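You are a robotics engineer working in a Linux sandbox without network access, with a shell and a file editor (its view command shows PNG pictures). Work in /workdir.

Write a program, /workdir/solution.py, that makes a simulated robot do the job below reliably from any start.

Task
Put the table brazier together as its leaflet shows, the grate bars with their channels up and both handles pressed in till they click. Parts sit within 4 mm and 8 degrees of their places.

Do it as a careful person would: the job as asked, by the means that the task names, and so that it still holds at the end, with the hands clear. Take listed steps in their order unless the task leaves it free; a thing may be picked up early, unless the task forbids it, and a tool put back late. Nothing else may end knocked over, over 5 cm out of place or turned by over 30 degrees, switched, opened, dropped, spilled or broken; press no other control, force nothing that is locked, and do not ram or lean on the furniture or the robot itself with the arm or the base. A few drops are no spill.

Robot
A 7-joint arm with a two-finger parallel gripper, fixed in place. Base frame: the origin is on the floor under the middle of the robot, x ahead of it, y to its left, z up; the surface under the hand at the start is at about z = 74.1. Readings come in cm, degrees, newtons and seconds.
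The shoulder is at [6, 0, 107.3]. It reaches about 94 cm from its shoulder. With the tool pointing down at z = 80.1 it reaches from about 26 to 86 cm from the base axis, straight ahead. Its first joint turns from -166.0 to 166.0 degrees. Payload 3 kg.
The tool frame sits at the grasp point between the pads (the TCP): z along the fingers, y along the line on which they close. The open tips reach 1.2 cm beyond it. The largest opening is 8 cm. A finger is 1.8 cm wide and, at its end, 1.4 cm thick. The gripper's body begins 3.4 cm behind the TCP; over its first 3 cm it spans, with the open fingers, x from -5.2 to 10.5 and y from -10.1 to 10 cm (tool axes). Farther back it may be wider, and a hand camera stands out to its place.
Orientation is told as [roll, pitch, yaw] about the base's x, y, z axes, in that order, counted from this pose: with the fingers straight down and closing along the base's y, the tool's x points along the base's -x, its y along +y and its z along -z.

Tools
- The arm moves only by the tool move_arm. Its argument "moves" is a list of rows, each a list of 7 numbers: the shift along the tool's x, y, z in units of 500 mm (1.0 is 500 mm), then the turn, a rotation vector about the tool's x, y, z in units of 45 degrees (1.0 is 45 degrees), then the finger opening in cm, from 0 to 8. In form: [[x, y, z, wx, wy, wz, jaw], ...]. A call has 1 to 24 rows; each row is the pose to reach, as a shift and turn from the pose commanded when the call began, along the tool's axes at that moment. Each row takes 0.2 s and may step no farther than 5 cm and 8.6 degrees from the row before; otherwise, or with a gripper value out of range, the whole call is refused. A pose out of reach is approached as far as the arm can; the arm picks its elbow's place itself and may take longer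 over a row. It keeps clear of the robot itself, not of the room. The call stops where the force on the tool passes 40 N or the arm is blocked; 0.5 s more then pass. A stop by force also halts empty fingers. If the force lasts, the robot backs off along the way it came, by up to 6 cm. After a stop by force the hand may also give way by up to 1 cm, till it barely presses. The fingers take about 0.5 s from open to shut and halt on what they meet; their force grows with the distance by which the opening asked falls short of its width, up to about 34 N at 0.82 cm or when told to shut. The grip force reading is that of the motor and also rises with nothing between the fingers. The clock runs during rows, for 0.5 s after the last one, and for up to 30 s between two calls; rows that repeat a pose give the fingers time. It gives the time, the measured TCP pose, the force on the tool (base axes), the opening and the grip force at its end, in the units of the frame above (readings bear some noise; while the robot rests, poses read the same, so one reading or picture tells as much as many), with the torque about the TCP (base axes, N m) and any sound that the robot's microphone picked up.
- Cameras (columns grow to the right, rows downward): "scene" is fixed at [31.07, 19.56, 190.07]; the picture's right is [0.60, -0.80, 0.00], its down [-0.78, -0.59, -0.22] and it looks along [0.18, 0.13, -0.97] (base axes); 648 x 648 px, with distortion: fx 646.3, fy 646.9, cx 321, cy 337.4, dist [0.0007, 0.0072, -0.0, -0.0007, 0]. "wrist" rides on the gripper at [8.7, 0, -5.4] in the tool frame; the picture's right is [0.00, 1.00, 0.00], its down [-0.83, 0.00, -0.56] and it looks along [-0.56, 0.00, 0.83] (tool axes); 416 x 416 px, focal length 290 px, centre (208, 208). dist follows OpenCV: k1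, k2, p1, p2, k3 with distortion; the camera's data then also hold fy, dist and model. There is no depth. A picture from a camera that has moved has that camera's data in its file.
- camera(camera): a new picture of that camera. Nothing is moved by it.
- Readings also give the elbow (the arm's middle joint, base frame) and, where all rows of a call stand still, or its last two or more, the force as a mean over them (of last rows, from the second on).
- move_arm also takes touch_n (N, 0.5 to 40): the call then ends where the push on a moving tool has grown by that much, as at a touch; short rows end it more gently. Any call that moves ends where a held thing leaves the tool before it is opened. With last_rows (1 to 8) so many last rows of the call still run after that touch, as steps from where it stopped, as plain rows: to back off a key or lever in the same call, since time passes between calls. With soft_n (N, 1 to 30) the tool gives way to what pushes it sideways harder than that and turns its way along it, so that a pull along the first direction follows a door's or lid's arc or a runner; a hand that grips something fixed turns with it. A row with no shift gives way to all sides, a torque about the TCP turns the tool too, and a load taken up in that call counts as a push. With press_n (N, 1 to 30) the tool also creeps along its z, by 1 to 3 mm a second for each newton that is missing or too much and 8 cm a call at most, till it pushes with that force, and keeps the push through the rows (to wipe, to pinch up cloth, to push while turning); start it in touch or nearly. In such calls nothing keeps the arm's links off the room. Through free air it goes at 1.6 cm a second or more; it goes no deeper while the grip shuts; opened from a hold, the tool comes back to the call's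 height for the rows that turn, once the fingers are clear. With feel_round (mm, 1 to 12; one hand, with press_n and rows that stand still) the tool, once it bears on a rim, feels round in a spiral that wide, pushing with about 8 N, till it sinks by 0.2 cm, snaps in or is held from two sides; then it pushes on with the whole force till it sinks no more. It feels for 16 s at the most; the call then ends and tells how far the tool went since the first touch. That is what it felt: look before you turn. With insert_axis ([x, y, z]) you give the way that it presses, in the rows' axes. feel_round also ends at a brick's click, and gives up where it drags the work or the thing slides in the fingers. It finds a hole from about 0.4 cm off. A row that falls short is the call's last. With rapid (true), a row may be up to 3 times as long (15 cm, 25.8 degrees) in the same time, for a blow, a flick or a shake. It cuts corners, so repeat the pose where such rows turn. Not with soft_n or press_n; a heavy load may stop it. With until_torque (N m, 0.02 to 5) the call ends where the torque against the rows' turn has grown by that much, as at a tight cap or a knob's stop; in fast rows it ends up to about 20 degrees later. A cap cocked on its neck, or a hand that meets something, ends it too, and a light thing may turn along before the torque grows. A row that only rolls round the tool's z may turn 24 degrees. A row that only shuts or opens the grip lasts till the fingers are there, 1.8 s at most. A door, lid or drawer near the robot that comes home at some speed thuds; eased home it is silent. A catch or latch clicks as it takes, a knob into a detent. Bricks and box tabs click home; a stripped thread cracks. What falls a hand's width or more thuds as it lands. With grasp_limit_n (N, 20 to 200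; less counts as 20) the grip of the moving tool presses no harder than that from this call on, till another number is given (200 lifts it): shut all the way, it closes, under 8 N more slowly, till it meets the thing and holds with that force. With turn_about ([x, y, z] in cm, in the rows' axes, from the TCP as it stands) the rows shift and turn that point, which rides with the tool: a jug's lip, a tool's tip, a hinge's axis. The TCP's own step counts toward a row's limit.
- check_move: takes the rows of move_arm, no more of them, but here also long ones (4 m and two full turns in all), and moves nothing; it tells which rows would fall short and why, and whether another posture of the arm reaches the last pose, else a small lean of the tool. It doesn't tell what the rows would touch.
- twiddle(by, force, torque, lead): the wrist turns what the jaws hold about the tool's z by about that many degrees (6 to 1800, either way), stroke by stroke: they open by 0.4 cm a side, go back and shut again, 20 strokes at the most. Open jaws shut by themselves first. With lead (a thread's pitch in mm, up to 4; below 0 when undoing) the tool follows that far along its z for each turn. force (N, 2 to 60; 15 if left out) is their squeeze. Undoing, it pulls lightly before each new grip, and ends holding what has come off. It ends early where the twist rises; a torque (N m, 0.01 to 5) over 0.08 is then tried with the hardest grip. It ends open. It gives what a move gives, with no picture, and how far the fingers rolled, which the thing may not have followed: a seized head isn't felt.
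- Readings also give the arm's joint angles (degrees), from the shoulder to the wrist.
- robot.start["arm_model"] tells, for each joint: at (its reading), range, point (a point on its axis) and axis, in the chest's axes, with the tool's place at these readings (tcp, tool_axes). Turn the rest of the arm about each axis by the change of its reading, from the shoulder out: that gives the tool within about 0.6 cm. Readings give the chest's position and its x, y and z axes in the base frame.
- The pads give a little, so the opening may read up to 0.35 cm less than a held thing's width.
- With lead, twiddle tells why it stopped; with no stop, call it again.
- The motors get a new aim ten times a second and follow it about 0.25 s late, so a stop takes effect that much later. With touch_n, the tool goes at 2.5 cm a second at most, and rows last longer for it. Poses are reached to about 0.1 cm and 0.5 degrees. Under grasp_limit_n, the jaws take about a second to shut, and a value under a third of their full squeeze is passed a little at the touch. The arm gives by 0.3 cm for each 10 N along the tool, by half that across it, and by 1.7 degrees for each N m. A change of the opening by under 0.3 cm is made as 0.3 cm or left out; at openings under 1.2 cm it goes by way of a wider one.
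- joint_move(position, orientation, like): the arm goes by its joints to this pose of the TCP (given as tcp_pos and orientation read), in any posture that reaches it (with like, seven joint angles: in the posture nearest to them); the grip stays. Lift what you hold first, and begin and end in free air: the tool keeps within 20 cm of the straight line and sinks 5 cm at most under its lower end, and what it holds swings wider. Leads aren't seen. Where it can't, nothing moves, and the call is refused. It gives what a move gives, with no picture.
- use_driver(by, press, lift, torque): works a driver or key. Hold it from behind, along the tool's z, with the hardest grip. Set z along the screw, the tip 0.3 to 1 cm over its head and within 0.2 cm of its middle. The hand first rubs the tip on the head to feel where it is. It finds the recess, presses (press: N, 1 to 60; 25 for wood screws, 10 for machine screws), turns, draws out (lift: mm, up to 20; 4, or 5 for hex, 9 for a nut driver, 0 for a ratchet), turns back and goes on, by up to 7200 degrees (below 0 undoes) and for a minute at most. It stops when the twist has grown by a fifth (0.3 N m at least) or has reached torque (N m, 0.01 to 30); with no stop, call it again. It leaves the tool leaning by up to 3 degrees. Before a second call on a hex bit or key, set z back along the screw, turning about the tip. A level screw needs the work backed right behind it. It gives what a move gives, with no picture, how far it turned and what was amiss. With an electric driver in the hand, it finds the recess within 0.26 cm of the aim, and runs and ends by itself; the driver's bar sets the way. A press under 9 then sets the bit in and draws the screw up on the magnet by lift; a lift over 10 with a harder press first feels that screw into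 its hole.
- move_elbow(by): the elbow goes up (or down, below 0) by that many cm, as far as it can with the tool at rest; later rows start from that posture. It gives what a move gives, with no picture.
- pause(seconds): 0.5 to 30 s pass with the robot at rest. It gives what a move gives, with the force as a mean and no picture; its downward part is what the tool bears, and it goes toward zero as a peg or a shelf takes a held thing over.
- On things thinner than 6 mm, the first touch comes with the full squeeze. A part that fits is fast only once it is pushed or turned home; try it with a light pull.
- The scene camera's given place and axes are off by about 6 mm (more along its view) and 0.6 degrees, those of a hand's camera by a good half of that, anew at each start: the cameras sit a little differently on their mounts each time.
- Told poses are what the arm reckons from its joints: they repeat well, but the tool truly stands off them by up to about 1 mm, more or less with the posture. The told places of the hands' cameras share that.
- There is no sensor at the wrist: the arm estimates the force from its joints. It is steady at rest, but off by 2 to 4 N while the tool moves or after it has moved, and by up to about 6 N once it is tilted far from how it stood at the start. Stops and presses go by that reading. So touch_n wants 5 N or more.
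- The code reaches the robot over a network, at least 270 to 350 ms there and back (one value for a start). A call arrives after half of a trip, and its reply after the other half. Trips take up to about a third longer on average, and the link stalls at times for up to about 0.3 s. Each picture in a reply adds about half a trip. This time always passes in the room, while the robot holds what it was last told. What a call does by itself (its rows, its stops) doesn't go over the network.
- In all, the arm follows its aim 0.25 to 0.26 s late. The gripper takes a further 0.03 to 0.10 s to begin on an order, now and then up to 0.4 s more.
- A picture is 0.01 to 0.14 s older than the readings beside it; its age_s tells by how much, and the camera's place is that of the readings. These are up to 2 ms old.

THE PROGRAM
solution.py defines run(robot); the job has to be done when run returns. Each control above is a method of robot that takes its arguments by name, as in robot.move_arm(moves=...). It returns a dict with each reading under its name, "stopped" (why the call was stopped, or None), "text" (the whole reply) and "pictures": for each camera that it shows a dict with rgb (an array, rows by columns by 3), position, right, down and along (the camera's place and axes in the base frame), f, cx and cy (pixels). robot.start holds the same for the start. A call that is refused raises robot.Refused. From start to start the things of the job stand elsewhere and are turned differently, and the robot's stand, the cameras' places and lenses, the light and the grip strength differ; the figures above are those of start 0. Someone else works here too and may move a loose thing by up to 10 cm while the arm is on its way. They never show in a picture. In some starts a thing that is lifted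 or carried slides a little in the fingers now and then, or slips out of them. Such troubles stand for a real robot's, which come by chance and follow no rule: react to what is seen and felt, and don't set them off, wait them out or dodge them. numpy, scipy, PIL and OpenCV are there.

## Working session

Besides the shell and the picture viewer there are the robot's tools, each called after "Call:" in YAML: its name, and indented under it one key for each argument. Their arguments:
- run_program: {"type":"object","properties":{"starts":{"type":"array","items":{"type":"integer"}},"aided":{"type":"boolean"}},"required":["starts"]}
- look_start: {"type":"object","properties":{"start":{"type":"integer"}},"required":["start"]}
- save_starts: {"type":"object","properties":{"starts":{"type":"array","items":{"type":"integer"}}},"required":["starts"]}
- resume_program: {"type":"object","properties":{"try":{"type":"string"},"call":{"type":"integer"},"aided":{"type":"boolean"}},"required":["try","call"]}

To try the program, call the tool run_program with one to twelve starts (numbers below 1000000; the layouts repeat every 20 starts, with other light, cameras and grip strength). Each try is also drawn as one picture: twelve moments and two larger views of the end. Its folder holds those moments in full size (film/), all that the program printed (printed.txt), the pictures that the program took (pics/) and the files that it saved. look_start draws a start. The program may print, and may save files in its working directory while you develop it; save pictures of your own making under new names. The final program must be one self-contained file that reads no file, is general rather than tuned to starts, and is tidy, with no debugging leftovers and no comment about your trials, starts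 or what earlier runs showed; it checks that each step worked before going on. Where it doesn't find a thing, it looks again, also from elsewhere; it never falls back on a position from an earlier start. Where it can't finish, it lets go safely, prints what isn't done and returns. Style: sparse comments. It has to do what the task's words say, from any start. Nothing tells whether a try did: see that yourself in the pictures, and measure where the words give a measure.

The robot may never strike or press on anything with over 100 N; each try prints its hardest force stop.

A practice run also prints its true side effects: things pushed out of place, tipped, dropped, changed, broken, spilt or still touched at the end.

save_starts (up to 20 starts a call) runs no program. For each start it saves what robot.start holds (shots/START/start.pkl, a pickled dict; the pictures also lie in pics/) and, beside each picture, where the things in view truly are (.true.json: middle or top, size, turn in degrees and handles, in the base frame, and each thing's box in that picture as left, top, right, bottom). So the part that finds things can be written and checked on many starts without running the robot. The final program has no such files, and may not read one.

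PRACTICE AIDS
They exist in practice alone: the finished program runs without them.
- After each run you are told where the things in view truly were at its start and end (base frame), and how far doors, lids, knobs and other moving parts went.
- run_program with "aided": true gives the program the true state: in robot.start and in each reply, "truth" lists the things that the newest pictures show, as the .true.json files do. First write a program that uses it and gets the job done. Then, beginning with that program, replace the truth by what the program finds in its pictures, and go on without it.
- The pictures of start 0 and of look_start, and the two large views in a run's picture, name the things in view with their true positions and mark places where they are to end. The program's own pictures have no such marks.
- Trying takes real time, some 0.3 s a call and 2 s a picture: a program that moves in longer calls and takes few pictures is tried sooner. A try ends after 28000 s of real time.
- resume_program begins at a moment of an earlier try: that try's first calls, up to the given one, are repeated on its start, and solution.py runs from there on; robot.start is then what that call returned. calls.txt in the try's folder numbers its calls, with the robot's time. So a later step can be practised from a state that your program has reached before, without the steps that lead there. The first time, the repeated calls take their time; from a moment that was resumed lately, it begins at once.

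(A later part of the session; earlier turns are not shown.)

```bash
cd /workdir && cat src/g_job.py
```

```text
# ---------------------------------------------------------------- the job

# Camera stations in the pan's frame: target, heading, slant and distance.
STATIONS = [((32, -12, 0), 0, 8, 30), ((30, 1, 0), 0, 20, 30), ((7, 0, 7), 0, 25, 22), ((7, 0, 7), -65, 25, 22),
            ((0, -17, 0), 0, 12, 30), ((-7, 0, 7), 0, 25, 22), ((-30, 1, 0), 0, 20, 30), ((-32, -12, 0), 0, 8, 30),
            ((-30, -7, 0), 90, 20, 30), ((-7, 0, 7), 90, 35, 22), ((0, -17, 0), 90, 10, 30), ((7, 0, 7), 90, 5, 22),
            ((30, -7, 0), 90, 20, 30)]
UPRIGHT = [1, 1, 1, 0.01, 0.01, 2]
NUDGES = ((0, 0), (0, 0), (0.12, 0), (-0.12, 0), (0, 0.12), (0, -0.12))


class Job:
    def __init__(self, robot):
        self.robot, self.arm = robot, Arm(robot)
        self.errors = {"scene": np.eye(4), "wrist": np.eye(4)}
        self.bench = self.held = self.hold = self.pinch = self.doubt = None
        self.clicked = set()

    # -- moving

    def travel(self, target, jaw=None):
        arm, top = self.arm, self.bench.frame[2, 3] + CEILING
        if abs(arm.reading["joint angles"][2]) > 85 and not self.held and abs(target - arm.aim).max() > 12:
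            log("NOTE unwind")  #dev
            arm.unwind(top)
        try:
            self.go_round(target, jaw)
        except Stuck:
            log("NOTE stuck")  #dev
            arm.unwind(top)
            self.go_round(target, jaw)

    def go_round(self, target, jaw):
        """Goes to the target, with a load no higher than it takes to clear everything."""
        arm, bench = self.arm, self.bench
        jaw = arm.jaw if jaw is None or self.held else jaw
        openings = {arm.opening} if self.held or abs(jaw - arm.opening) < 0.5 else {arm.opening, jaw}

        def free(T):
            gaps = [min(bench.room(T, opening, self.held)) for opening in openings]
            if self.held:
                gaps.append(bench.distances(carry(T @ self.hold, self.held.kind.shape.points), self.held).min())
            return min(gaps) > 1.0

        change = untwist(inv(arm.aim) @ target)
        shares = np.linspace(0, 1, int(np.linalg.norm(change[:3]) / 2 + np.linalg.norm(change[3:]) / 8) + 3)
        low, top = min(arm.aim[2, 3], target[2, 3]), bench.frame[2, 3] + CEILING
        if not self.held and len(shares) > 11:
            low = max(low, top - 8)
        for height in [*np.arange(low, top, 1.5), top]:
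            start, end = (above(T, max(0, height - T[2, 3])) for T in (arm.aim, target))
            if all(free(T) for T in between(start, end, shares)):
                break
        start = above(start, min(0, top - start[2, 3]))
        if jaw != arm.jaw and start[2, 3] > arm.aim[2, 3]:
            arm.follow(start)
        way = [T for T, other in ((start, arm.aim), (end, target)) if abs(T[2, 3] - other[2, 3]) > 0.2]
        arm.follow(*way, target, jaw=jaw)

    def within_reach(self, pose):
        excess = wrist_turn(pose) - np.clip(wrist_turn(pose), -140, 140)
        pose = level(pose[:3, 3], -excess) @ shift(*-pose[:3, 3]) @ pose
        for _ in range(40):
            if stretch(pose) > REACH - 2:
                pose = shift(*unit(SHOULDER[:2] - pose[:2, 3])) @ pose
            elif stretch(pose) < 29:
                pose = shift(*unit(pose[:2, 3] - SHOULDER[:2])) @ pose
            elif min(self.bench.room(pose, 8)) < 1 and pose[2, 3] < self.bench.frame[2, 3] + CEILING - 1:
                pose = above(pose, 1)
            else:
                break
        return pose

    # -- looking

    def look(self):
        picture = self.robot.camera(camera="wrist")["pictures"]["wrist"]
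        return View(picture, "wrist", self.errors, self.arm.opening)

    def look_from(self, pose):
        if self.bench:
            self.travel(self.within_reach(pose), 8)
        else:
            self.arm.follow(pose, jaw=8)
        return self.look()

    def look_along(self, part, yaw, aside, height):
        frame = level(part.centre, yaw)
        aside *= np.sign(frame[:2, 1] @ frame[:2, 3]) * (1 if stretch(frame @ DOWN) < 36 else -1)
        ahead = min(0, 6.5 - part.kind.half[0])
        return self.look_from(frame @ shift(ahead, aside, part.kind.height / 2 + height) @ DOWN)

    def overview(self, heading, offsets=(30, 0, -30)):
        side = 1 if azimuth(self.arm.pose[:3, 3]) > heading else -1
        headings = [heading + side * a for a in offsets]
        targets = [carry(level([*SHOULDER[:2], BENCH_GUESS], a), [55, 0, 0]) for a in headings]
        return [self.look_from(looking(target, a, 28, 50)) for target, a in zip(targets, headings)]

    def tour(self, stations):
        frame = self.bench.frame
        order = 1 if carry(inv(frame), self.arm.pose[:3, 3])[0] > 0 else -1
        return [self.look_from(looking(carry(frame, target), yaw_of(frame) + 90 + yaw, slant, distance))
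                for target, yaw, slant, distance in stations[::order]][::order]

    def circle(self, spot):
        """Pictures of a spot from all the sides that the wrist allows."""
        x, y, _ = carry(inv(self.bench.pan.pose), spot)
        height = 6 if abs(x) < 20 and y > -12 else 1
        target = [*spot[:2], self.bench.frame[2, 3] + height]
        return [self.look_from(looking(target, azimuth(spot) + yaw, slant, 29 - height))
                for yaw, slant in ((-60, 30), (0, 32), (30, 2), (60, 30), (125, 25))]

    # -- keeping track of things

    def prepare(self):
        scene = View(self.robot.start["pictures"]["scene"], "scene", self.errors)
        heading = azimuth(seen_spot(scene, BENCH_GUESS))
        for offsets in ((30, 0, -30), (-45, -15, 15, 45), (70, 55, -55, -70)):
            wide = self.overview(heading, offsets)
            find_fingers(wide)
            quality, pan = find_pan(wide, BENCH_GUESS)
            log("pan", quality, untwist(pan))  #dev
            if quality > 0.38:
                break
        else:
            raise Mishap("the pan was not found")
        self.bench = Bench(pan, find_leaflets(wide, pan))
        views = self.tour(STATIONS)
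        close = [view for view, station in zip(views, STATIONS) if station[0][2]]
        pan = fit(PAN, pan, wide + close, UPRIGHT, spreads=(5, 3))
        pan = calibrate(PAN, pan, wide + close, UPRIGHT, [0.5] * 6)
        log("calibrated", untwist(self.errors["wrist"]), untwist(pan), support(PAN, pan, close))  #dev
        self.bench = Bench(pan, find_leaflets(wide, pan))
        self.take_stock(wide + [view for view in views if view not in close])

    def take_stock(self, views):
        """Adds the missing parts that the pictures show standing on the trays."""
        bench, found = self.bench, []

        def wanted(T):
            beside = (abs((inv(bench.pan.pose) @ T)[:2, 3]) > (15.7, 11.5)).any()
            return beside and bench.before_leaflets(T[:3, 3]) > 1

        for kind in filter(bench.lacks, KIT):
            frame = above(bench.frame, STANDING.get(kind, TRAY))
            screens = [(PAN.shape, bench.pan.pose)]
            found += [(q, kind, T) for q, T in find_parts(kind, views, frame, KIT[kind], screens, wanted)]
        for quality, kind, T in sorted(found, key=first, reverse=True):
            taken = any(max(overlap(kind, T, p.kind, p.pose), overlap(p.kind, p.pose, kind, T)) > 0.3
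                        for p in bench.parts)
            if quality > (0.64 if kind is BRICK else 0.41) and not taken and bench.lacks(kind):
                bench.parts.append(Part(kind, T))
                bench.stands += [Part(STANDS[kind], T)] if kind in STANDS else []
                log("stock", kind.name, quality, untwist(inv(bench.frame) @ T)[:3], tilt_of(T))  #dev

    def survey(self):
        """Finds the pan and all loose parts anew."""
        log("NOTE survey")  #dev
        bench = self.bench
        wide = self.find_pan_again()
        bench.parts, bench.stands = [p for p in bench.parts if p.place], []
        self.take_stock(wide + self.tour([station for station in STATIONS if not station[0][2]]))

    def review(self, spot):
        """Sees how things lie round a spot where something has happened."""
        bench, views = self.bench, self.circle(spot)
        log_review(self, spot, views)  #dev
        self.check_pan(views)

    def find_pan_again(self):
        pan = self.bench.pan
        wide = self.overview(azimuth(pan.centre))
        if not self.check_pan(wide):
            screens = self.bench.screens(pan)
            tries = [settle(PAN, pan.pose @ turn(z=yaw), wide, grid((11, 0.5), (11, 0.5), 0, 0, 0, (4, 2)),
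                            [1, 1, 0.01, 0.01, 0.01, 2], slack=4) for yaw in range(-30, 31, 10)]
            self.bench.move_pan(max(tries, key=first)[1])
            log("NOTE pan refound", max(tries, key=first)[0])  #dev
        return wide

    def check_pan(self, views):
        """Follows the pan, which slides easily; false if the pictures don't show it nearby."""
        pan, sigma = self.bench.pan, [0.03, 0.03, 0.001, 0.001, 0.001, 0.05]
        screens = self.bench.screens(pan)
        T = fit(PAN, pan.pose, views, sigma, screens, (2, 1.3))
        quality = support(PAN, T, views, screens)
        better, moved = settle(PAN, T, views, grid((1.2, 0.1), (1.2, 0.1), 0, 0, 0, (3, 0.75)), sigma, screens)
        if better > max(quality + 0.06, 0.4):
            quality, T = better, moved
        before = pan.pose  #dev
        if quality > 0.35:
            self.bench.move_pan(T)
        log_fit("pan", pan, before, views, screens, quality)  #dev
        return quality > 0.35

    def refit(self, part, views):
        """Finds a part near its known pose; false if the newest picture doesn't show it there."""
        screens = self.bench.screens(part)
        kind = part.kind.plain() if self.bench.over_pan(part) else part.kind
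        sigma = (1, 1, 0.3, 5, 3, 3) if len(views) > 1 else (1, 1, 0.03, 0.7, 0.2, 3)
        offsets = grid((0.8, 0.1), (0.6, 0.075), 0, 0, 0, (1.5, 0.75))
        before = part.pose  #dev
        part.pose = settle(kind, part.pose, views, offsets, sigma, screens)[1]
        quality = support(kind, part.pose, views[-1:], screens)
        log_fit("refit", part, before, views, screens, quality)  #dev
        return quality > (0.35 if kind.cue else 0.5)

    def check_hold(self):
        """Finds how the part sits in the fingers: it may be askew, or have slid."""
        part, pinch, view = self.held, self.pinch, self.look()
        kind, screens = part.kind.plain(), [(PAN.shape, self.bench.pan.pose)]
        frame = view.tool @ self.hold @ pinch.frame
        askew = np.degrees(np.arcsin((self.hold @ pinch.frame)[1, 2]))
        rolls, sigma = [askew], [0.15, 0.01, 0.15, 0.1, 2, 0.1]
        if pinch.round or self.arm.opening > pinch.width + 0.03:
            rolls = range(-10, 11, 2) if pinch.round else np.linspace(askew, 0, int(abs(askew) / 4) + 1)
            sigma = [0.15, 0.05, 0.15, 3, 2, 0.3]
        starts = [frame @ turn(x=roll) @ inv(pinch.frame) for roll in rolls]
        before = starts[len(starts) // 2]
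        pads = view.tool @ shift(z=0.5)
        local = inv(pads) @ before
        slides = inv(local) @ shift(z=0.45) @ grid((0.3, 0.1), 0, (0.55, 0.08), 0, (9, 1)) @ local
        starts += [search(kind, before, [view], slides, 3, screens)[0][1]]
        starts += [pads @ shift(z=z) @ local for z in (0.3, 0.6)]

        def merit(T):
            x, _, z, _, pitch, _ = untwist(inv(pads) @ T @ inv(local))
            return support(kind, T, [view], screens) - 0.02 * (3 * abs(x) + max(z, -4 * z) + abs(pitch) / 8)

        part.pose = max((fit(kind, T, [view], sigma, screens, (4, 2.5, 1.5)) for T in starts), key=merit)
        log_fit("hold", part, before, [view], screens, support(kind, part.pose, [view], screens))  #dev
        self.hold = inv(view.tool) @ part.pose
        return view

    # -- taking

    def choose(self, place, shoves=4):
        """The loose part that is easiest to bring to a place, and the grip for it. Strays go first."""
        bench, goal = self.bench, self.bench.pan.pose @ place.pose
        loose = [p for p in bench.parts if p.kind is place.kind and not p.place]
        loose = sorted([p for p in loose if p.stray] or loose, key=lambda p: np.linalg.norm(p.centre - SHOULDER))
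        if not loose:
            raise Mishap(f"no {place.kind.name} was found")
        limit, part, grip = np.inf, loose[0], None
        for rank, other in enumerate(loose):
            cost, found = bench.plan(other, goal, limit - rank)
            if found:
                limit, part, grip = cost + rank, other, found
        if (grip is None or grip.awkward) and shoves:
            if self.pull_tray(part) if part.mounted else self.push(part, goal, limit) or self.drag(part, goal, limit):
                return self.choose(place, shoves - 1)
        if grip is None:
            raise Mishap(f"the hand can't get at the {place.kind.name}")
        log("plan", limit, grip.pinch.tilt, untwist(grip.hand @ DOWN)[[0, 2, 4]])  #dev
        return part, grip

    def push(self, part, goal, limit):
        """Pushes a part to where the hand gets at it; false if the fingers don't get behind it."""
        arm, shove = self.arm, self.bench.clearing(part, goal, limit, self.bench.pushing)
        if shove:
            move, way = shove
            log("NOTE push", part.kind.name, way, limit, tilt_of(move.tool @ DOWN))  #dev
            self.travel(move.back(part.kind.height + 1), move.opening)
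            if not arm.feel(move.tool, 2.0, 6):
                arm.feel(shift(*way + 0.4 * unit(way)) @ move.tool, 2.5, 10)
                arm.follow(shift(*-0.4 * unit(way)) @ arm.aim)
                part.pose = shift(*(arm.pose - move.tool)[:2, 3]) @ part.pose
            arm.follow(above(arm.aim, part.kind.height + 1), pace=1.0)
        return bool(shove)

    def drag(self, part, goal, limit):
        """Slides a brick by its top, a little at a time, and no more once its tray comes along."""
        bench, shove = self.bench, self.bench.clearing(part, goal, limit, self.bench.dragging)
        if shove:
            log("NOTE drag", part.kind.name, shove[1], limit)  #dev
            before = np.array([p.centre for p in bench.parts])
            self.rub(shove[0], 3 * unit(shove[1]), 5)
            shifts = [np.linalg.norm(before - p.centre, axis=1).min() for p in bench.parts if p.kind is HANDLE]
            bench.may_drag = max(shifts, default=0) < 1
            log("NOTE tray", np.array(shifts))  #dev
        return bool(shove)

    def pull_tray(self, part):
        """Draws a tray a little toward the robot if its part is too far off or too near the pan."""
        pulls = self.bench.pulls[part.kind]
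        needed = part.kind is COMB or np.linalg.norm(part.centre - SHOULDER) > 80
        shove = needed and len(pulls) < 1 + (part.kind is BAR) and self.bench.tray_pull(part)
        if shove:
            log("NOTE pull", part.kind.name, shove[1], tilt_of(shove[0].tool @ DOWN))  #dev
            pulls.append(shove)
            self.rub(*shove, 12)
        return bool(shove)

    def return_rack(self):
        pulls = self.bench.pulls[BAR]
        if len(pulls) > 1 and not any(p.kind is BAR and not p.place for p in self.bench.parts):
            (move, way), (_, earlier) = pulls.pop(), pulls.pop()
            move.tool = shift(*way) @ move.tool
            self.rub(move, -way - earlier, 12)

    def rub(self, move, way, force):
        arm = self.arm
        self.travel(move.back(4), move.opening)
        arm.feel(move.back(-0.7), 1.5, 6)
        if arm.pose[2, 3] < move.tool[2, 3] + 0.4:
            arm.rub(way, force)
        arm.follow(above(arm.aim, 4), pace=1.0)
        self.survey()

    def approach(self, part, grip):
        move = self.bench.easiest(self.bench.picks(part, grip), part)[1]
        if move is None:
            raise Mishap(f"the {part.kind.name} can't be taken as planned")
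        log("   lean", tilt_of(move.tool @ DOWN), "wrist", wrist_turn(move.tool), stretch(move.tool), move.opening, np.array(self.bench.room(move.tool, move.opening, part)))  #dev
        return move

    def confirm(self, part, views):
        if not self.refit(part, views):
            self.bench.parts.remove(part)
            raise (Upset if part.stray else Mishap)(f"the {part.kind.name} is not where it was")

    def pick(self, part, grip):
        arm, pinch, name = self.arm, grip.pinch, part.kind.name
        clear = pinch.depth + 0.5
        views = [self.look_along(part, heading_of(self.approach(part, grip).tool), 4, 8)]
        self.confirm(part, views)
        move = self.approach(part, grip)
        self.travel(move.back(clear + 1.5), max(move.opening, 4))
        self.confirm(part, views + [self.look()])
        if self.bench.assign(part):
            return
        move = self.approach(part, grip)
        if abs(untwist(inv(arm.aim) @ move.tool)[3:]).max() > 8:
            self.travel(move.back(clear + 1.5))
        arm.follow(move.back(clear), jaw=move.opening)
        if not arm.feel(move.tool, 2.0, 7) or np.linalg.norm((arm.pose - move.tool)[:3, 3]) < 0.3:
            arm.grip(0)
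        if arm.jaw or not pinch.width - 0.3 < arm.opening < max(pinch.width + 0.2, move.opening - 0.3):
            self.bench.failed.append(move.tool)
            arm.grip(move.opening)
            arm.follow(move.back(clear + 1), pace=1.0)
            raise Upset(f"the fingers did not get round the {name}")
        self.held, self.pinch, self.hold = part, pinch, pinch.centred(inv(arm.pose) @ move.pose)
        arm.follow(above(arm.aim, 3), pace=1.0)
        if abs((self.hold @ pinch.frame)[1, 2]) > 0.06:
            self.check_hold()

    # -- putting

    def put(self, place):
        arm, bench, part = self.arm, self.bench, self.held
        kind, depth = part.kind, HANDLING[part.kind].seat
        move = bench.easiest(bench.puts(part, bench.pan.pose @ place.pose, self.hold, self.pinch), part)[1]
        if move is None:
            raise Mishap(f"the {kind.name} can't be set down as it is held")
        seat = inv(bench.pan.pose) @ move.pose
        log("put", untwist(inv(place.pose) @ seat), np.array(bench.room(move.tool, move.opening, part)), stretch(move.tool), wrist_turn(move.tool))  #dev
        hover = RIM - BOARD if kind is POT else depth + 1.3
        self.travel(move.back(hover))
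        arm.heard = ""
        slack = {HANDLE: 1.5, BRICK: 0.2}.get(kind, 0.3)
        for attempt, nudge in enumerate(NUDGES):
            if not self.check_pan([self.check_hold()]):
                self.find_pan_again()
                raise Mishap("the pan was not where it had been")
            tool = bench.pan.pose @ seat @ shift(*nudge) @ inv(self.hold)
            arm.follow(above(tool, depth + 0.7), pace=1.5)
            arm.follow(above(tool, depth + 0.3))
            arm.feel(above(tool, -0.2), 1.2, 6)
            log("seated", arm.pose[2, 3] - tool[2, 3], arm.force)  #dev
            if arm.pose[2, 3] > tool[2, 3] + slack and (kind is POT or attempt) and kind is not BAR:
                arm.wriggle()
                log("seated", arm.pose[2, 3] - tool[2, 3], arm.force, "wriggled")  #dev
            if arm.pose[2, 3] < tool[2, 3] + slack:
                part.pose, part.stray = bench.pan.pose @ place.pose, True
                return self.let_go(move.way)
            arm.follow(above(tool, hover), pace=1.0)
        raise Mishap(f"the {kind.name} does not go in")

    def let_go(self, way=UP):
        arm, kind, self.held = self.arm, self.held.kind, None
        arm.send([above(arm.pose, 0.03)])
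        arm.grip(max(self.pinch.width, arm.opening) + (0.25 if kind in (BAR, BRICK, GUTTER) else 0.4))
        arm.follow(shift(*2.5 * way) @ arm.aim, pace=0.6)

    def press(self, part):
        """Presses a handle with the shut fingers till it clicks."""
        arm = self.arm

        def clicked():
            return "snap" in arm.heard or "click" in arm.heard

        for spot in (0, 3, -3):
            tool = level(carry(part.pose, [spot, 0, HANDLE.height + 1.2]), heading_of(arm.aim)) @ DOWN
            self.travel(above(tool, 2.5), 0.0)
            arm.feel(above(tool, -1), 1.2, 6)
            for _ in range(10):
                if arm.force[2] < 27:
                    arm.send([above(arm.aim, -0.1), above(arm.aim, -0.2)], press_n=30)
            if not clicked():
                arm.send([above(arm.aim, -0.1 * step) for step in range(1, 16)])
            log("pressed", arm.pose[2, 3] - tool[2, 3], arm.force, arm.heard)  #dev
            arm.follow(above(tool, 3), pace=1.0)
            if clicked():
                return
        raise Upset("the handle did not click")

    def check_place(self, part):
        """Looks from two sides whether a part sits in its place, and its neighbours still do."""
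        bench, kind = self.bench, part.kind
        heading = yaw_of(bench.frame) + 90 if kind is POT else heading_of(self.arm.aim)
        views = [self.look_along(part, heading, aside, 6.5) for aside in (-3.5, 3.5)]
        self.check_pan(views)
        beside = [p for p in bench.others(part) if p.kind is kind and np.linalg.norm(p.centre - part.centre) < 7]
        for other in [part] + beside:
            place, before = other.place, other.pose
            seen = self.refit(other, views)
            log("placed", kind.name, seen, untwist(inv(before) @ other.pose))  #dev
            if not (seen and bench.assign(other)):
                other.place, other.pose = place, before
                raise Upset(f"a {kind.name} does not sit right")

    def lay_down(self):
        raise Mishap("no place to lay it down")

    # -- the whole

    def undone(self):
        return [place for place in PLACES if not (self.bench and self.bench.occupant(place))
                or place.kind is HANDLE and place not in self.clicked]

    def fill(self, place):
        bench, kind = self.bench, place.kind
        log("=====", place.name)  #dev
        if not self.held and not bench.occupant(place):
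            if bench.lacks(kind):
                self.survey()
            self.pick(*self.choose(place))
        part = self.held or bench.occupant(place)
        if self.held:
            self.put(place)
        if part:
            if kind is HANDLE:
                self.press(part)
                self.clicked.add(place)
            self.check_place(part)

    def step(self):
        if self.doubt is not None and not self.held:
            spot, self.doubt = self.doubt, None
            self.review(spot)
        else:
            self.return_rack()
            self.fill(self.undone()[0])

    def assemble(self):
        self.prepare()
        steps = collections.Counter()
        while (self.undone() or self.doubt is not None) and steps[len(self.undone())] < 16:
            steps[len(self.undone())] += 1
            save_state(self)  #dev
            try:
                self.step()
            except Mishap as mishap:
                print(f"trying again: {mishap}")
                log("MISHAP", mishap)  #dev
                if isinstance(mishap, Upset):
                    self.doubt = self.arm.pose[:3, 3]
                if isinstance(mishap, Slip) and self.held:
                    self.bench.parts.remove(self.held)
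                    self.held = None

    def withdraw(self):
        """Lays down what is still held, and takes the hand away from the work."""
        if self.held:
            self.lay_down()
        if self.bench:
            heading = azimuth(self.bench.pan.centre)
            self.travel(level([*SHOULDER[:2], self.bench.frame[2, 3] + CEILING], heading) @ shift(40) @ DOWN, 8)


def run(robot):
    robot = Spy(robot)  #dev
    job = Job(robot)
    job.prepare = (lambda: 0) if restore(job) else job.prepare  #dev
    for stage in (job.assemble, job.withdraw):
        try:
            stage()
        except (Mishap, robot.Refused) as problem:
            print(f"stopped: {problem}")
        log_truth(job)  #dev
    left = ", ".join(place.name for place in job.undone())
    print(f"not done: {left}" if left else "the brazier is assembled")
```

```bash
cd /workdir && cat dev/log.py dev/lib.py ed.py lg.sh sm.py show.py; ls dev runs
```

```text
import pickle, time
np.set_printoptions(precision=2, suppress=True, linewidth=220)
def log(*a):
    with open("log.txt", "a") as f:
        print(*[round(float(x), 2) if isinstance(x, (float, np.floating)) else x for x in a], file=f)
def log_move(arm, n, miss, options):
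    r = arm.reading
    extra = {k: r[k] for k in r if k not in ("text", "time", "tcp_pos", "orientation", "force", "torque", "opening", "grip_force", "joint angles", "elbow", "chest position", "chest axes", "mean force", "truth", "pictures", "stopped") and "joints allow" not in k}
    log("   mv#%d t%.1f n%d" % (SPY["spy"].n, r["time"], n), np.array(r["tcp_pos"]), np.array(r["orientation"]), "miss", miss, "F", arm.force.round(1), "M", np.array(r["torque"]), "jaw", arm.jaw, r["opening"], r["grip_force"], "q", np.array(r["joint angles"]).round().astype(int), "el", round(r["elbow"][2]), options or "", (r["stopped"] or "")[:70], str({k: v for k, v in extra.items() if not k.startswith("stopped in")} or ""))
SPY = {"truths": {}}
class Spy:
    def __init__(s, robot):
        s.r = robot; s.start = robot.start; s.Refused = robot.Refused; s.n = 0; s.truth = robot.start.get("truth"); SPY["spy"] = s; s.last = None
    def __getattr__(s, name):
        def call(**k):
            s.n += 1
            r = getattr(s.r, name)(**k)
            if r.get("truth"): s.truth = SPY.setdefault("truths", {})[s.n] = r["truth"]
            for c, p in (r.get("pictures") or {}).items(): SPY[tuple(np.round(p["position"], 2))] = s.n
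            return r
        return call
def number(v): return SPY.get(tuple(np.round(v.told[:3, 3], 2)), 0)
def log_fit(tag, part, before, views, screens, quality):
    spy = SPY["spy"]; c = carry(part.pose, [0, 0, part.kind.height / 2])
    tr = [t for t in spy.truth or [] if part.kind.name.split()[-1] in t["name"]]
    t = min(tr, key=lambda t: np.linalg.norm(c - t["centre"])) if tr else None
    log(" #%d" % spy.n, tag, part.kind.name, "moved", untwist(inv(before) @ part.pose), "support", quality,
        *(("err", part.pose[:3, :3].T @ (c - t["centre"]), "tilt", tilt_of(part.pose), t["tilt"]) if t else ()))
    with open("fits.pkl", "ab") as f:
        names = {id(k.shape): k.name for k in (PAN, *KIT)}
        pickle.dump(dict(n=spy.n, tag=tag, kind=part.kind.name, before=before, pose=part.pose, views=[(number(v), v.opening) for v in views], errors=dict(views[0].errors), screens=[(names[id(s)], T) for s, T in screens], truth=t), f)
def log_truth(job):
    tr = SPY["spy"].truth
    if tr:
        P = inv(job.bench.pan.pose)
        log("TRUTH", *["%s%s t%d" % (t["name"].split()[-1], carry(P, t["centre"]), t["tilt"]) for t in tr if abs(carry(P, t["centre"])[0]) < 16 and abs(carry(P, t["centre"])[1]) < 11])
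RESUME = None
def log_review(job, spot, views):
    log("NOTE review")
    save_state(job, "reviews.pkl", spot=spot, views=[(number(v), v.opening) for v in views], truths=[SPY["truths"].get(number(v)) for v in views])
def save_state(job, name="states.pkl", **more):
    b = job.bench
    with open(name, "ab") as f:
        pickle.dump(dict(**more, doubt=job.doubt, clicked=[p.name for p in job.clicked], n=SPY["spy"].n, errors=job.errors, frame=b.frame, pan=b.pan.pose, leaflets=b.leaflets, rails=[(p.kind.name, p.pose) for p in b.stands], jaw=job.arm.jaw, hold=job.hold, held=job.held and (b.parts.index(job.held), HANDLING[job.held.kind].pinches.index(job.pinch)),
                         parts=[(p.kind.name, p.pose, p.place and p.place.name, p.stray) for p in b.parts]), f)
def restore(job):
    if not RESUME: return False
    import base64
    st = pickle.loads(base64.b64decode(RESUME)); K = {k.name: k for k in (*KIT, *STANDS.values())}
    SPY["spy"].n = st["n"]; job.errors.update(st["errors"]); b = job.bench = Bench(st["frame"], st["leaflets"]); b.pan.pose = st["pan"]
    b.stands = [Part(K[n], T) for n, T in st["rails"]]; job.arm.jaw = st["jaw"]
    for n, T, place, *more in st["parts"]:
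        b.parts.append(Part(K[n], T, *more)); b.parts[-1].place = next((p for p in PLACES if p.name == place), None)
    job.doubt = st.get("doubt"); job.clicked = {p for p in PLACES if p.name in st.get("clicked", ())}
    if st["held"]: job.held = b.parts[st["held"][0]]; job.pinch = HANDLING[job.held.kind].pinches[st["held"][1]]; job.hold = st["hold"]
    return True
import glob,pickle,json,sys,time
for f in sorted(glob.glob('/workdir/src/*.py')): exec(compile(open(f).read(),f,'exec'))
np.set_printoptions(precision=2,suppress=True,linewidth=200)
def truth(s):
    seen={}
    for c in('scene','wrist'):
        for t in json.load(open(f'/workdir/shots/{s}/pics/000_{c}.true.json'))['things']: seen[(t['name'],tuple(t['centre']))]=t
    return list(seen.values())
def overlay(v,items,S=832,bx=None,screens=(),g=.7,text=''):
    x0,y0,w=bx or (0,0,v.size[0]);k=S/w
    im=cv2.resize((255*(v.rgb[y0:y0+w,x0:x0+w]/255.)**g).astype(np.uint8),(S,S),interpolation=cv2.INTER_CUBIC)
    for it in items:
        e=Edges(v,it[0],it[1],[s for s in screens if s[1] is not it[1]])
        if len(e):
            for p in e.trace(it[1])[1]: cv2.circle(im,tuple(int(x) for x in ((p+.5-[x0,y0])*k-.5)*16),14,it[2] if len(it)>2 else (0,255,0),-1,cv2.LINE_AA,4)
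    cv2.putText(im,text,(4,16),0,.55,(255,255,0),2)
    return im
def sheet(ims,out='/workdir/v/a.png',n=3):
    ims=list(ims)+[0*ims[0]]*(-len(ims)%n)
    cv2.imwrite(out,np.vstack([np.hstack(ims[i:i+n]) for i in range(0,len(ims),n)])[...,::-1])
def log(*a): print(*[round(float(x), 2) if isinstance(x, (float, np.floating)) else x for x in a])
def load(d):
    st,pics=pickle.load(open(f'/workdir/{d}/pics.pkl','rb'));err={'scene':np.eye(4),'wrist':np.eye(4)};V={};tr={}
    for tag,cam,p,o,t in pics:
        V.setdefault(tag,[]).append(View(p,cam,err,o))
        for x in t or []: tr[(x['name'],tuple(x['centre']))]=x
    return st,V,err,list(tr.values())
def states(run,name='states'):
    fh=open(glob.glob('/workdir/runs/'+run)[0]+'/%s.pkl'%name,'rb');S=[]
    while True:
        try: S.append(pickle.load(fh))
        except EOFError: return S
PL=PLACES
def bench_of(st):
    K={k.name:k for k in (*KIT,*STANDS.values())};b=Bench(st['frame'],st['leaflets']);b.pan.pose=st['pan']
    b.stands=[Part(K[n],T) for n,T in st['rails']]
    for n,T,place,*more in st['parts']:
        b.parts.append(Part(K[n],T,*more));b.parts[-1].place=next((p for p in PL if p.name==place),None)
    return b
def edit(path,*pairs):
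    path='/workdir/src/'+path if '/' not in path else path
    s=open(path).read()
    for a,b in zip(pairs[::2],pairs[1::2]):
        assert s.count(a)==1,(s.count(a),a)
        s=s.replace(a,b)
    open(path,'w').write(s)
def block(path,start,end,new):
    path='/workdir/src/'+path if '/' not in path else path
    s=open(path).read();i=s.index(start);j=s.index(end,i+1) if end else len(s)
    open(path,'w').write(s[:i]+new+s[j:])
#!/bin/bash
# lg.sh run from to [m]
f=$(ls -d /workdir/runs/$1)/log.txt
if [ -z "$4" ]; then sed -n "/===== $2/,/===== $3/p" $f | grep -v "mv#\|cand\| pan pan\|TRUTH" | sed 's/  */ /g; s/\[ /[/g' | cut -c1-150
else sed -n "/===== $2/,/===== $3/p" $f | grep -v "cand\|TRUTH" | sed 's/ q \[.*el [0-9]*//; s/  */ /g; s/\[ /[/g; s/the force on the tool changed by as much as was ask.*/touch/' | cut -c1-220; fi
import sys,glob,re
import numpy as np
Q={}
for d in sorted(glob.glob('/workdir/runs/'+sys.argv[1])):
    out=[];cur='';n=0;t=0;last=''
    def add(s):
        global last
        out.append((f'[{cur}] ' if cur!=last else '')+f'#{n} {s}');last=cur
    for l in open(d+'/log.txt'):
        if l.startswith('====='): cur=l[6:].strip().replace('grate ','').replace('fire','').replace('grease ','')
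        m=re.search(r'#(\d+)',l)
        if m: n=m.group(1)
        if l.startswith('MISHAP'): add(l[7:60].strip())
        m=re.search(r'#\d+ (\w+) (.*) moved \[(.*?)\] support ([\d.]+)',l)
        if m:
            v=np.array(m.group(3).split(),float);Q.setdefault((m.group(1),m.group(2)),[]).append(float(m.group(4)))
            if m.group(1)=='hold' and(abs(v[0])>.3 or abs(v[2])>.25 or abs(v[4])>2.5): add(f'slide {v[0]:.1f},{v[2]:.1f},{v[4]:.0f}')
            if m.group(1)=='pan' and(abs(v[:2]).max()>.2 or abs(v[5])>.7): add(f'pan {v[0]:.1f},{v[1]:.1f},{v[5]:.1f}')
        if l.startswith('seated') and float(l.split()[1])>(.95 if 'bar' in cur else 1.5 if 'handle' in cur else .3): add(f'high {l.split()[1]}'+'w'*('wrig' in l))
        if l.startswith('placed'):
            v=np.array(re.search(r'\[(.*?)\]',l).group(1).split(),float)
            if np.linalg.norm(v[:3])>.25 or abs(v[3:5]).max()>3 or 'False' in l: add(f'off {v[:4].round(1).tolist()}'+' unseen'*('False' in l))
        if 'heard' in l and "'snap'" not in l: add(l.split("heard':")[-1].strip(" '}\n")[:20])
        if 'passed its limit' in l: add('FORCE '+l.split('limit at ')[1][:5]+l.split('jaw')[1][:22].split(' q')[0])
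        if l.startswith('TRUTH'): bad=re.findall(r'([a-z]+)\[([^]]*)\] t([3-9]|[1-9]\d+)\b',l);[add('TILT %s %s'%(b[0],b[2])) for b in bad]
        if l.startswith('NOTE'): add(re.sub(' +',' ',l[5:90].strip()))
    print(d.split('/')[-1],f'(end {cur} #{n})','|','; '.join(out)[:int(sys.argv[3]) if sys.argv[3:] else 900])
if sys.argv[2:3]==['q']:
    for k in sorted(Q): print(k,len(Q[k]),np.percentile(Q[k],[0,5,50]).round(2),end='; ')
exec(open('/workdir/dev/lib.py').read())
from PIL import Image
K={k.name:k for k in (PAN,*KIT)}
def pic(d,n,err,opening=8):
    calls=[int(l.split()[0]) for l in open(d+'/calls.txt') if l.rstrip().endswith('camera')]
    fs=sorted(glob.glob(f'{d}/pics/*.png'),key=lambda f:int(f.split('/')[-1].split('_')[0]))
    f=fs[calls.index(n)-len(calls)];j=json.load(open(f[:-3]+'json'));j['rgb']=np.array(Image.open(f).convert('RGB'));return View(j,f[:-4].split('_')[-1],err,opening)
def records(d):
    out=[]
    with open(d+'/fits.pkl','rb') as f:
        while True:
            try: out.append(pickle.load(f))
            except EOFError: return out
def unpack(d,r): return K[r['kind']],[pic(d,n,r['errors'],o) for n,o in r['views']],[(K[n].shape,T) for n,T in r['screens']]
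if __name__=='__main__':
    ims=[]
    for a in sys.argv[1:]:
        if '_' in a: d=glob.glob('/workdir/runs/'+a)[0];R=records(d);continue
        a=str(max(int(l.split()[0]) for l in open(d+'/calls.txt') if l.rstrip().endswith('camera') and int(l.split()[0])<=int(a)));rs=[r for r in R if r['n']==int(a)]
        if not rs: ims.append(overlay(pic(d,int(a),R[0]['errors']),[],416,text=a));continue
        k,vs,sc=unpack(d,rs[-1])
        ims.append(overlay(vs[-1],[(K[r['kind']].shape,r['pose'],(0,255,0) if r['tag']!='pan' else (255,0,255)) for r in rs],416,text=a))
    sheet(ims,n=min(3,len(ims)))
dev:
D.json
D2.json
base0.py
cal.pkl
collect.py
dimfit.py
e1.py
e2.py
e3.py
e4.py
e5.py
e6.py
e7.py
e8.py
e9.py
lib.py
log.py
pans.pkl
stock.pkl

runs:
002_start2
003_start2
004_start2
005_start2
007_start25
007_start7
008_start0
008_start10
008_start21
008_start34
008_start36
008_start37
008_start6
008_start9
009_start7
010_start7
011_start2
011_start25
012_start2
013_start2
014_start2
015_start25
015_start40
015_start41
015_start43
015_start44
015_start46
015_start48
015_start7
016_start25
017_start25
017_start40
017_start41
017_start43
017_start46
017_start48
017_start7
018_start43
019_start41
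020_start25
020_start40
020_start43
020_start46
020_start7
021_start43
022_start25
022_start40
022_start43
022_start7
023_start61
023_start63
023_start66
023_start69
023_start71
023_start72
023_start74
023_start75
024_start25
025_start25
```

View /workdir/start0/pics/000_scene.png

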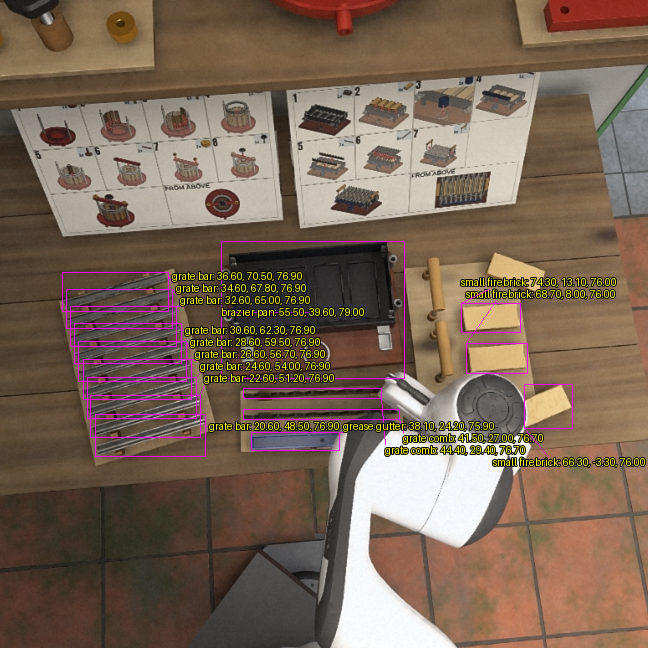

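```bash
cd /workdir && ls runs/023_start63 && cat dev/e9.py | head -40; python3 sm.py '023*' x 700; cat runs/023_start63/printed.txt
```

```text
calls.txt
film
film.png
fits.pkl
log.txt
pics
printed.txt
reviews.pkl
solution.py
states.pkl

def run(robot):
    robot = Spy(robot); job = Job(robot); restore(job); arm = job.arm
    A, B = sorted([p for p in job.bench.parts if p.kind is BRICK], key=lambda p: np.linalg.norm(p.centre[:2] - (48.7, -30.3)))[:2]
    job.refit(A, [job.look_along(A, 90, 4, 8)])
    T = min(twins(BRICK, A.pose), key=lambda T: abs(wrap(yaw_of(T) - 90)))
    tool = level(carry(T, [0, 0, 1.7]), yaw_of(T)) @ DOWN
    job.travel(above(tool, 3), 5.6); arm.feel(tool, 2, 7)
    way = T[:3, 1] * np.sign(T[:3, 1] @ (B.centre - A.centre)); way[2] = 0
    job.refit(B, [job.look()])
    def see():
        job.refit(B, [job.look()]); return (B.centre - arm.pose[:3, 3]) @ way
    for name, seq, opt in [("a", [4.0], {}), ("b", [4.0, 4.4], {}), ("c", [4.42], {}), ("d", [3.95, 4.3, 4.65], {}), ("e", [4.4, 4.75], {}), ("f", [4.52], {})]:
        arm.send([arm.aim] * 2, [0, 0]); w = arm.opening
        d = see() - 2.2 - 2.2 - 1.44 + 0.12
        arm.follow(shift(*d * way) @ arm.aim, pace=0.3); B.pose = shift(*0.12 * way) @ B.pose
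        a = see()
        for s in seq:
            s = s if isinstance(s, list) else [s, s]
            arm.send([arm.aim] * len(s), s, **opt); print(" ", s[-1], arm.opening, arm.reading["grip_force"], end=";")
        print(name, w, arm.opening, "gap before %.2f after %.2f" % (a, see()), "expected +%.2f" % ((arm.opening - w) / 2))
023_start61 (end handle 2 #582) | [brick 1] #47 FORCE 40 N  4.65 4.97 0.1; [pot] #119 the grease pot is not where it was; #119 survey; #156 high 0.46; #165 pan 0.1,-0.3,0.6; #165 off [-0.3, -0.1, 0.1, -0.3]; [gutter] #175 slide -0.1,-0.5,5; #178 high 0.35; [comb 1] #191 pull comb [-4.19 0.25 -0. ] 0.0; #195 survey; [bar 3] #310 slide -0.1,-0.2,3; [bar 5] #350 slide -0.1,-0.2,3; [bar 7] #390 slide -0.1,-0.3,3; [bar 9] #421 pull grate bar [-4.07 1.04 0. ] 12.0; #425 survey; #435 unwind; #451 pull grate bar [-4.07 1.04 0. ] 12.0; #455 FORCE 40 N  0.5 0.51 0.0; #456 survey; #503 FORCE 40 N  0.5 0.45 0.1; #504 survey
023_start63 (end handle 2 #566) | [brick 1] #47 slide 0.1,-0.9,-1; [brick 4] #98 drag firebrick [-4.59 -7.74 0. ] 21.15; #102 survey; #124 tray [0.05 0.04]; #124 drag firebrick [-3.08 -5.15 0. ] 17.58; #129 survey; #151 tray [0.03 0.06]; [comb 2] #239 pull comb [-4.19 -0.26 -0. ] 0.0; #243 survey; [bar 4] #356 the part slipped out of the fingers; #366 review; #367 survey; #399 slide -0.1,-0.0,4; [bar 9] #499 slide -0.0,0.3,-0
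023_start66 (end handle 2 #589) | [brick 1] #42 slide 0.0,-0.5,-0; [brick 4] #102 the part slipped out of the fingers; #112 review; #113 survey; [comb 2] #221 pull comb [-4.19 0.22 -0. ] 0.0; #225 survey; [bar 2] #299 slide -0.1,0.0,4; [bar 3] #319 slide -0.1,-0.3,4; [bar 4] #339 slide -0.0,-0.3,3; [bar 6] #380 slide -0.1,-0.2,4; [bar 7] #401 slide -0.1,-0.1,3; [bar 8] #411 pull grate bar [-4.2 -0.12 -0. ] 0.0; #415 survey; [bar 9] #459 pull grate bar [-4.2 -0.13 -0. ] 0.0; #463 survey; #511 survey
023_start69 (end handle 2 #469) | [comb 1] #161 pull comb [-4.17 0.49 -0. ] 0.0; #165 survey; [handle 2] #450 high 3.02
023_start71 (end handle 2 #461) | [comb 2] #179 pull comb [-4.2 -0.18 -0. ] 0.0; #183 survey; [bar 9] #395 slide 0.1,-0.5,0
023_start72 (end handle 2 #468) | [comb 2] #184 pull comb [-4.15 -0.64 -0. ] 0.0; #188 survey
023_start74 (end handle 2 #548) | [brick 4] #114 off [0.1, -0.2, -0.2, 0.5]; [comb 2] #179 pull comb [-4.2 -0.15 -0. ] 0.0; #183 survey; [bar 9] #388 pull grate bar [-4.2 0.19 0. ] 12.0; #392 survey; #414 pull grate bar [-4.2 0.06 0. ] 0.0; #419 survey; #429 unwind; #471 survey
023_start75 (end handle 2 #467) | #9 unwind; [comb 1] #163 pull comb [-4.19 0.3 -0. ] 0.0; #167 survey
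trying again: the part slipped out of the fingers
the brazier is assembled
```

```bash
cd /workdir && grep -E "mv#(42[2-5]|45[2-6]|50[0-4]) " runs/023_start61/log.txt | sed 's/  */ /g; s/\[ /[/g' | cut -c1-260; grep -E "mv#(41[3-5]|46[1-2]|50[89]|510) " runs/023_start66/log.txt | sed 's/  */ /g; s/\[ /[/g' | cut -c1-230
```

```text
 mv#422 t904.8 n13 [68.71 48.54 80.56] [0.2 -11.9 45.5] miss [-0.11 -0.05 -0.06 -0.16 0.1 0.18] F [-1.7 -0.1 1.9] M [0.09 -0.14 0.01] jaw 0.5 0.55 0.1 q [52 62 -22 68 30 43 -22] el 115 {'stops so far': '1, the hardest at 40 N'}
 mv#423 t908.9 n16 [68.7 48.55 76.54] [0.1 -12. 45.5] miss [-0.25 -0.03 -0.72 -0.06 -0. 0.18] F [-0.4 -1.3 1.7] M [0.15 -0.16 -0.02] jaw 0.5 0.56 0.6 q [51 66 -21 66 30 41 -22] el 113 {'touch_n': 6} stopped in row 16: the force on the tool changed by as much a
 mv#424 t914.7 n24 [65.08 49.74 76.54] [0. -12.6 45.4] miss [-0.41 -0.21 0.09 0.12 -0.6 0.1 ] F [3.1 -2.3 12.7] M [0.28 -0.18 0.01] jaw 0.5 0.5 0.0 q [55 62 -20 75 30 36 -22] el 115 {'press_n': 12} {'stops so far': '1, the hardest at 40 N'}
 mv#425 t917.0 n7 [64.72 49.72 79.63] [0.1 -12.1 45.5] miss [0.46 0.24 0.83 -0.12 0.5 -0.1 ] F [-1.5 -0.5 -0.1] M [0.19 -0.16 -0.08] jaw 0.5 0.55 0.0 q [56 58 -21 78 29 38 -21] el 118 {'stops so far': '1, the hardest at 40 N'}
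 mv#453 t993.9 n22 [68.69 48.54 80.4 ] [0. -11.7 45.3] miss [-0.06 -0.1 0.09 0.06 0.3 0.3 ] F [-1.1 -1.2 0.8] M [0.32 -0.17 0.14] jaw 0.5 0.51 0.1 q [28 60 14 69 -14 40 -1] el 116 {'stops so far': '1, the hardest at 40 N'}
 mv#454 t998.0 n16 [68.7 48.54 76.52] [0.1 -11.9 45.7] miss [-0.23 -0.1 -0.71 -0.12 0.1 -0.09] F [-0.8 -0.9 0.8] M [0.25 -0.16 -0.04] jaw 0.5 0.51 0.0 q [29 65 13 67 -15 38 -2] el 113 {'touch_n': 6} stopped in row 16: the force on the tool changed by as much a
 mv#455 t1001.8 n24 [67.5 49.12 76.68] [0.1 -12.3 45.6] miss [-1.67 -2.38 0.18 0.02 -0.4 0.1 ] F [-0.2 -0.5 2.1] M [0.15 -0.19 -0.12] jaw 0.5 0.51 0.0 q [29 63 13 70 -15 36 0] el 114 {'press_n': 12} stopped in row 15: the force on the tool passed its limit at 
 mv#456 t1003.9 n6 [67.53 49.1 80.49] [0. -12.4 45.6] miss [0.03 -0.04 0.19 0.1 -0.1 -0. ] F [-1.6 -0.4 0.7] M [0.16 -0.36 -0.14] jaw 0.5 0.51 0.0 q [29 58 13 72 -15 38 0] el 117 {'stops so far': '2, the hardest at 40 N'}
 mv#501 t1104.8 n13 [64.54 49.62 80.56] [0.3 -11.8 45.2] miss [-0.06 -0.01 -0.07 -0.22 0.2 0.4 ] F [0. -1.3 1.5] M [0.25 -0.07 -0.05] jaw 0.5 0.45 0.0 q [37 54 4 80 -3 35 -4] el 119 {'stops so far': '2, the hardest at 40 N'}
 mv#502 t1108.8 n16 [64.55 49.6 76.52] [0.2 -11.7 45.7] miss [-0.19 -0.03 -0.72 -0.22 0.3 -0.09] F [-1.3 -1. 1.6] M [0.37 -0.26 0.03] jaw 0.5 0.45 0.0 q [37 59 4 77 -3 33 -5] el 117 {'touch_n': 6} stopped in row 16: the force on the tool changed by as much as 
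 mv#503 t1110.5 n24 [64.59 49.65 76.55] [0.1 -11.8 45.7] miss [4.04 7.29 -0.84 0.1 -0.1 -0. ] F [-0.6 -1.5 1.2] M [0.29 -0.18 0.02] jaw 0.5 0.45 0.1 q [37 59 4 77 -3 32 -4] el 117 {'press_n': 12} stopped in row 4: the force on the tool passed its limit at 40 N
 mv#504 t1112.7 n7 [64.6 49.65 80.46] [0.2 -11.9 45.7] miss [0.01 -0.01 0.09 -0.1 -0.1 -0. ] F [-0.1 -1. 0.2] M [0.28 -0.07 -0.13] jaw 0.5 0.45 0.0 q [37 54 4 80 -3 35 -4] el 119 {'stops so far': '3, the hardest at 40 N'}
 mv#413 t854.5 n16 [66.41 49.24 75.14] [-0.2 -0.1 91.4] miss [-0.01 0.03 -0.65 0.2 -0.1 0.19] F [-1.5 0.8 1.1] M [-0.11 -0.15 0.07] jaw 0.5 0.6 0.3 q [44 71 -9 53 10 57 -56] el 110 {'touch_n': 6} stopped in row 16: the force on th
 mv#414 t860.1 n24 [62.66 49.17 75.13] [-0.6 -0.3 91.4] miss [-0.04 -0.45 0.01 0.4 -0.2 0. ] F [4.3 2.3 10.5] M [-0.32 0.08 0.21] jaw 0.5 0.5 0.1 q [47 62 -8 69 10 48 -55] el 115 {'press_n': 12} 
 mv#415 t862.1 n6 [62.27 49.17 78.34] [-0.2 -0.1 91.4] miss [-0.01 0.4 0.79 -0.4 0.2 -0. ] F [1.1 1.3 -0.2] M [-0.16 0.08 0. ] jaw 0.5 0.6 0.1 q [47 58 -8 72 9 50 -54] el 117 
 mv#461 t966.2 n16 [63.01 49.14 75.13] [0.1 0.1 91.8] miss [-0.01 -0.07 -0.64 -0.1 0.1 0.02] F [0.3 0.4 1.3] M [-0.11 -0.08 0.02] jaw 0.5 0.4 0.1 q [49 64 -12 67 14 51 -57] el 114 {'touch_n': 6} stopped in row 16: the force on the
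 mv#462 t971.9 n24 [59.17 49.04 75.13] [-0.4 -0.2 91.8] miss [-0.02 -0.36 -0. 0.5 -0.3 0. ] F [6.7 1.4 11.2] M [-0.05 0.09 0.11] jaw 0.5 0.32 0.0 q [52 57 -12 80 14 44 -56] el 118 {'press_n': 12} 
 mv#508 t1074.7 n18 [58.81 49.04 79.21] [0. -0.1 91.6] miss [-0.05 -0.07 -0.02 0. -0.1 0.22] F [1. -0.8 0.3] M [0.2 0.24 0.13] jaw 0.5 0.42 0.0 q [58 54 -19 82 21 48 -60] el 120 
 mv#509 t1078.7 n16 [58.8 49.01 75.11] [0. 0. 91.6] miss [-0.02 -0.05 -0.62 0. 0. 0.22] F [0.7 -0.5 1.6] M [0.08 0.12 0.13] jaw 0.5 0.42 0.0 q [57 58 -18 80 21 45 -60] el 117 {'touch_n': 6} stopped in row 16: the force on the tool
 mv#510 t1084.4 n24 [67.11 49.29 75.13] [0. 0. 91.6] miss [-0.03 0.08 -0.02 -0. 0. 0. ] F [-4. -2.2 12.3] M [-0.1 0.12 -0.03] jaw 0.5 0.44 0.6 q [47 74 -16 48 18 60 -59] el 108 {'press_n': 12} 
```

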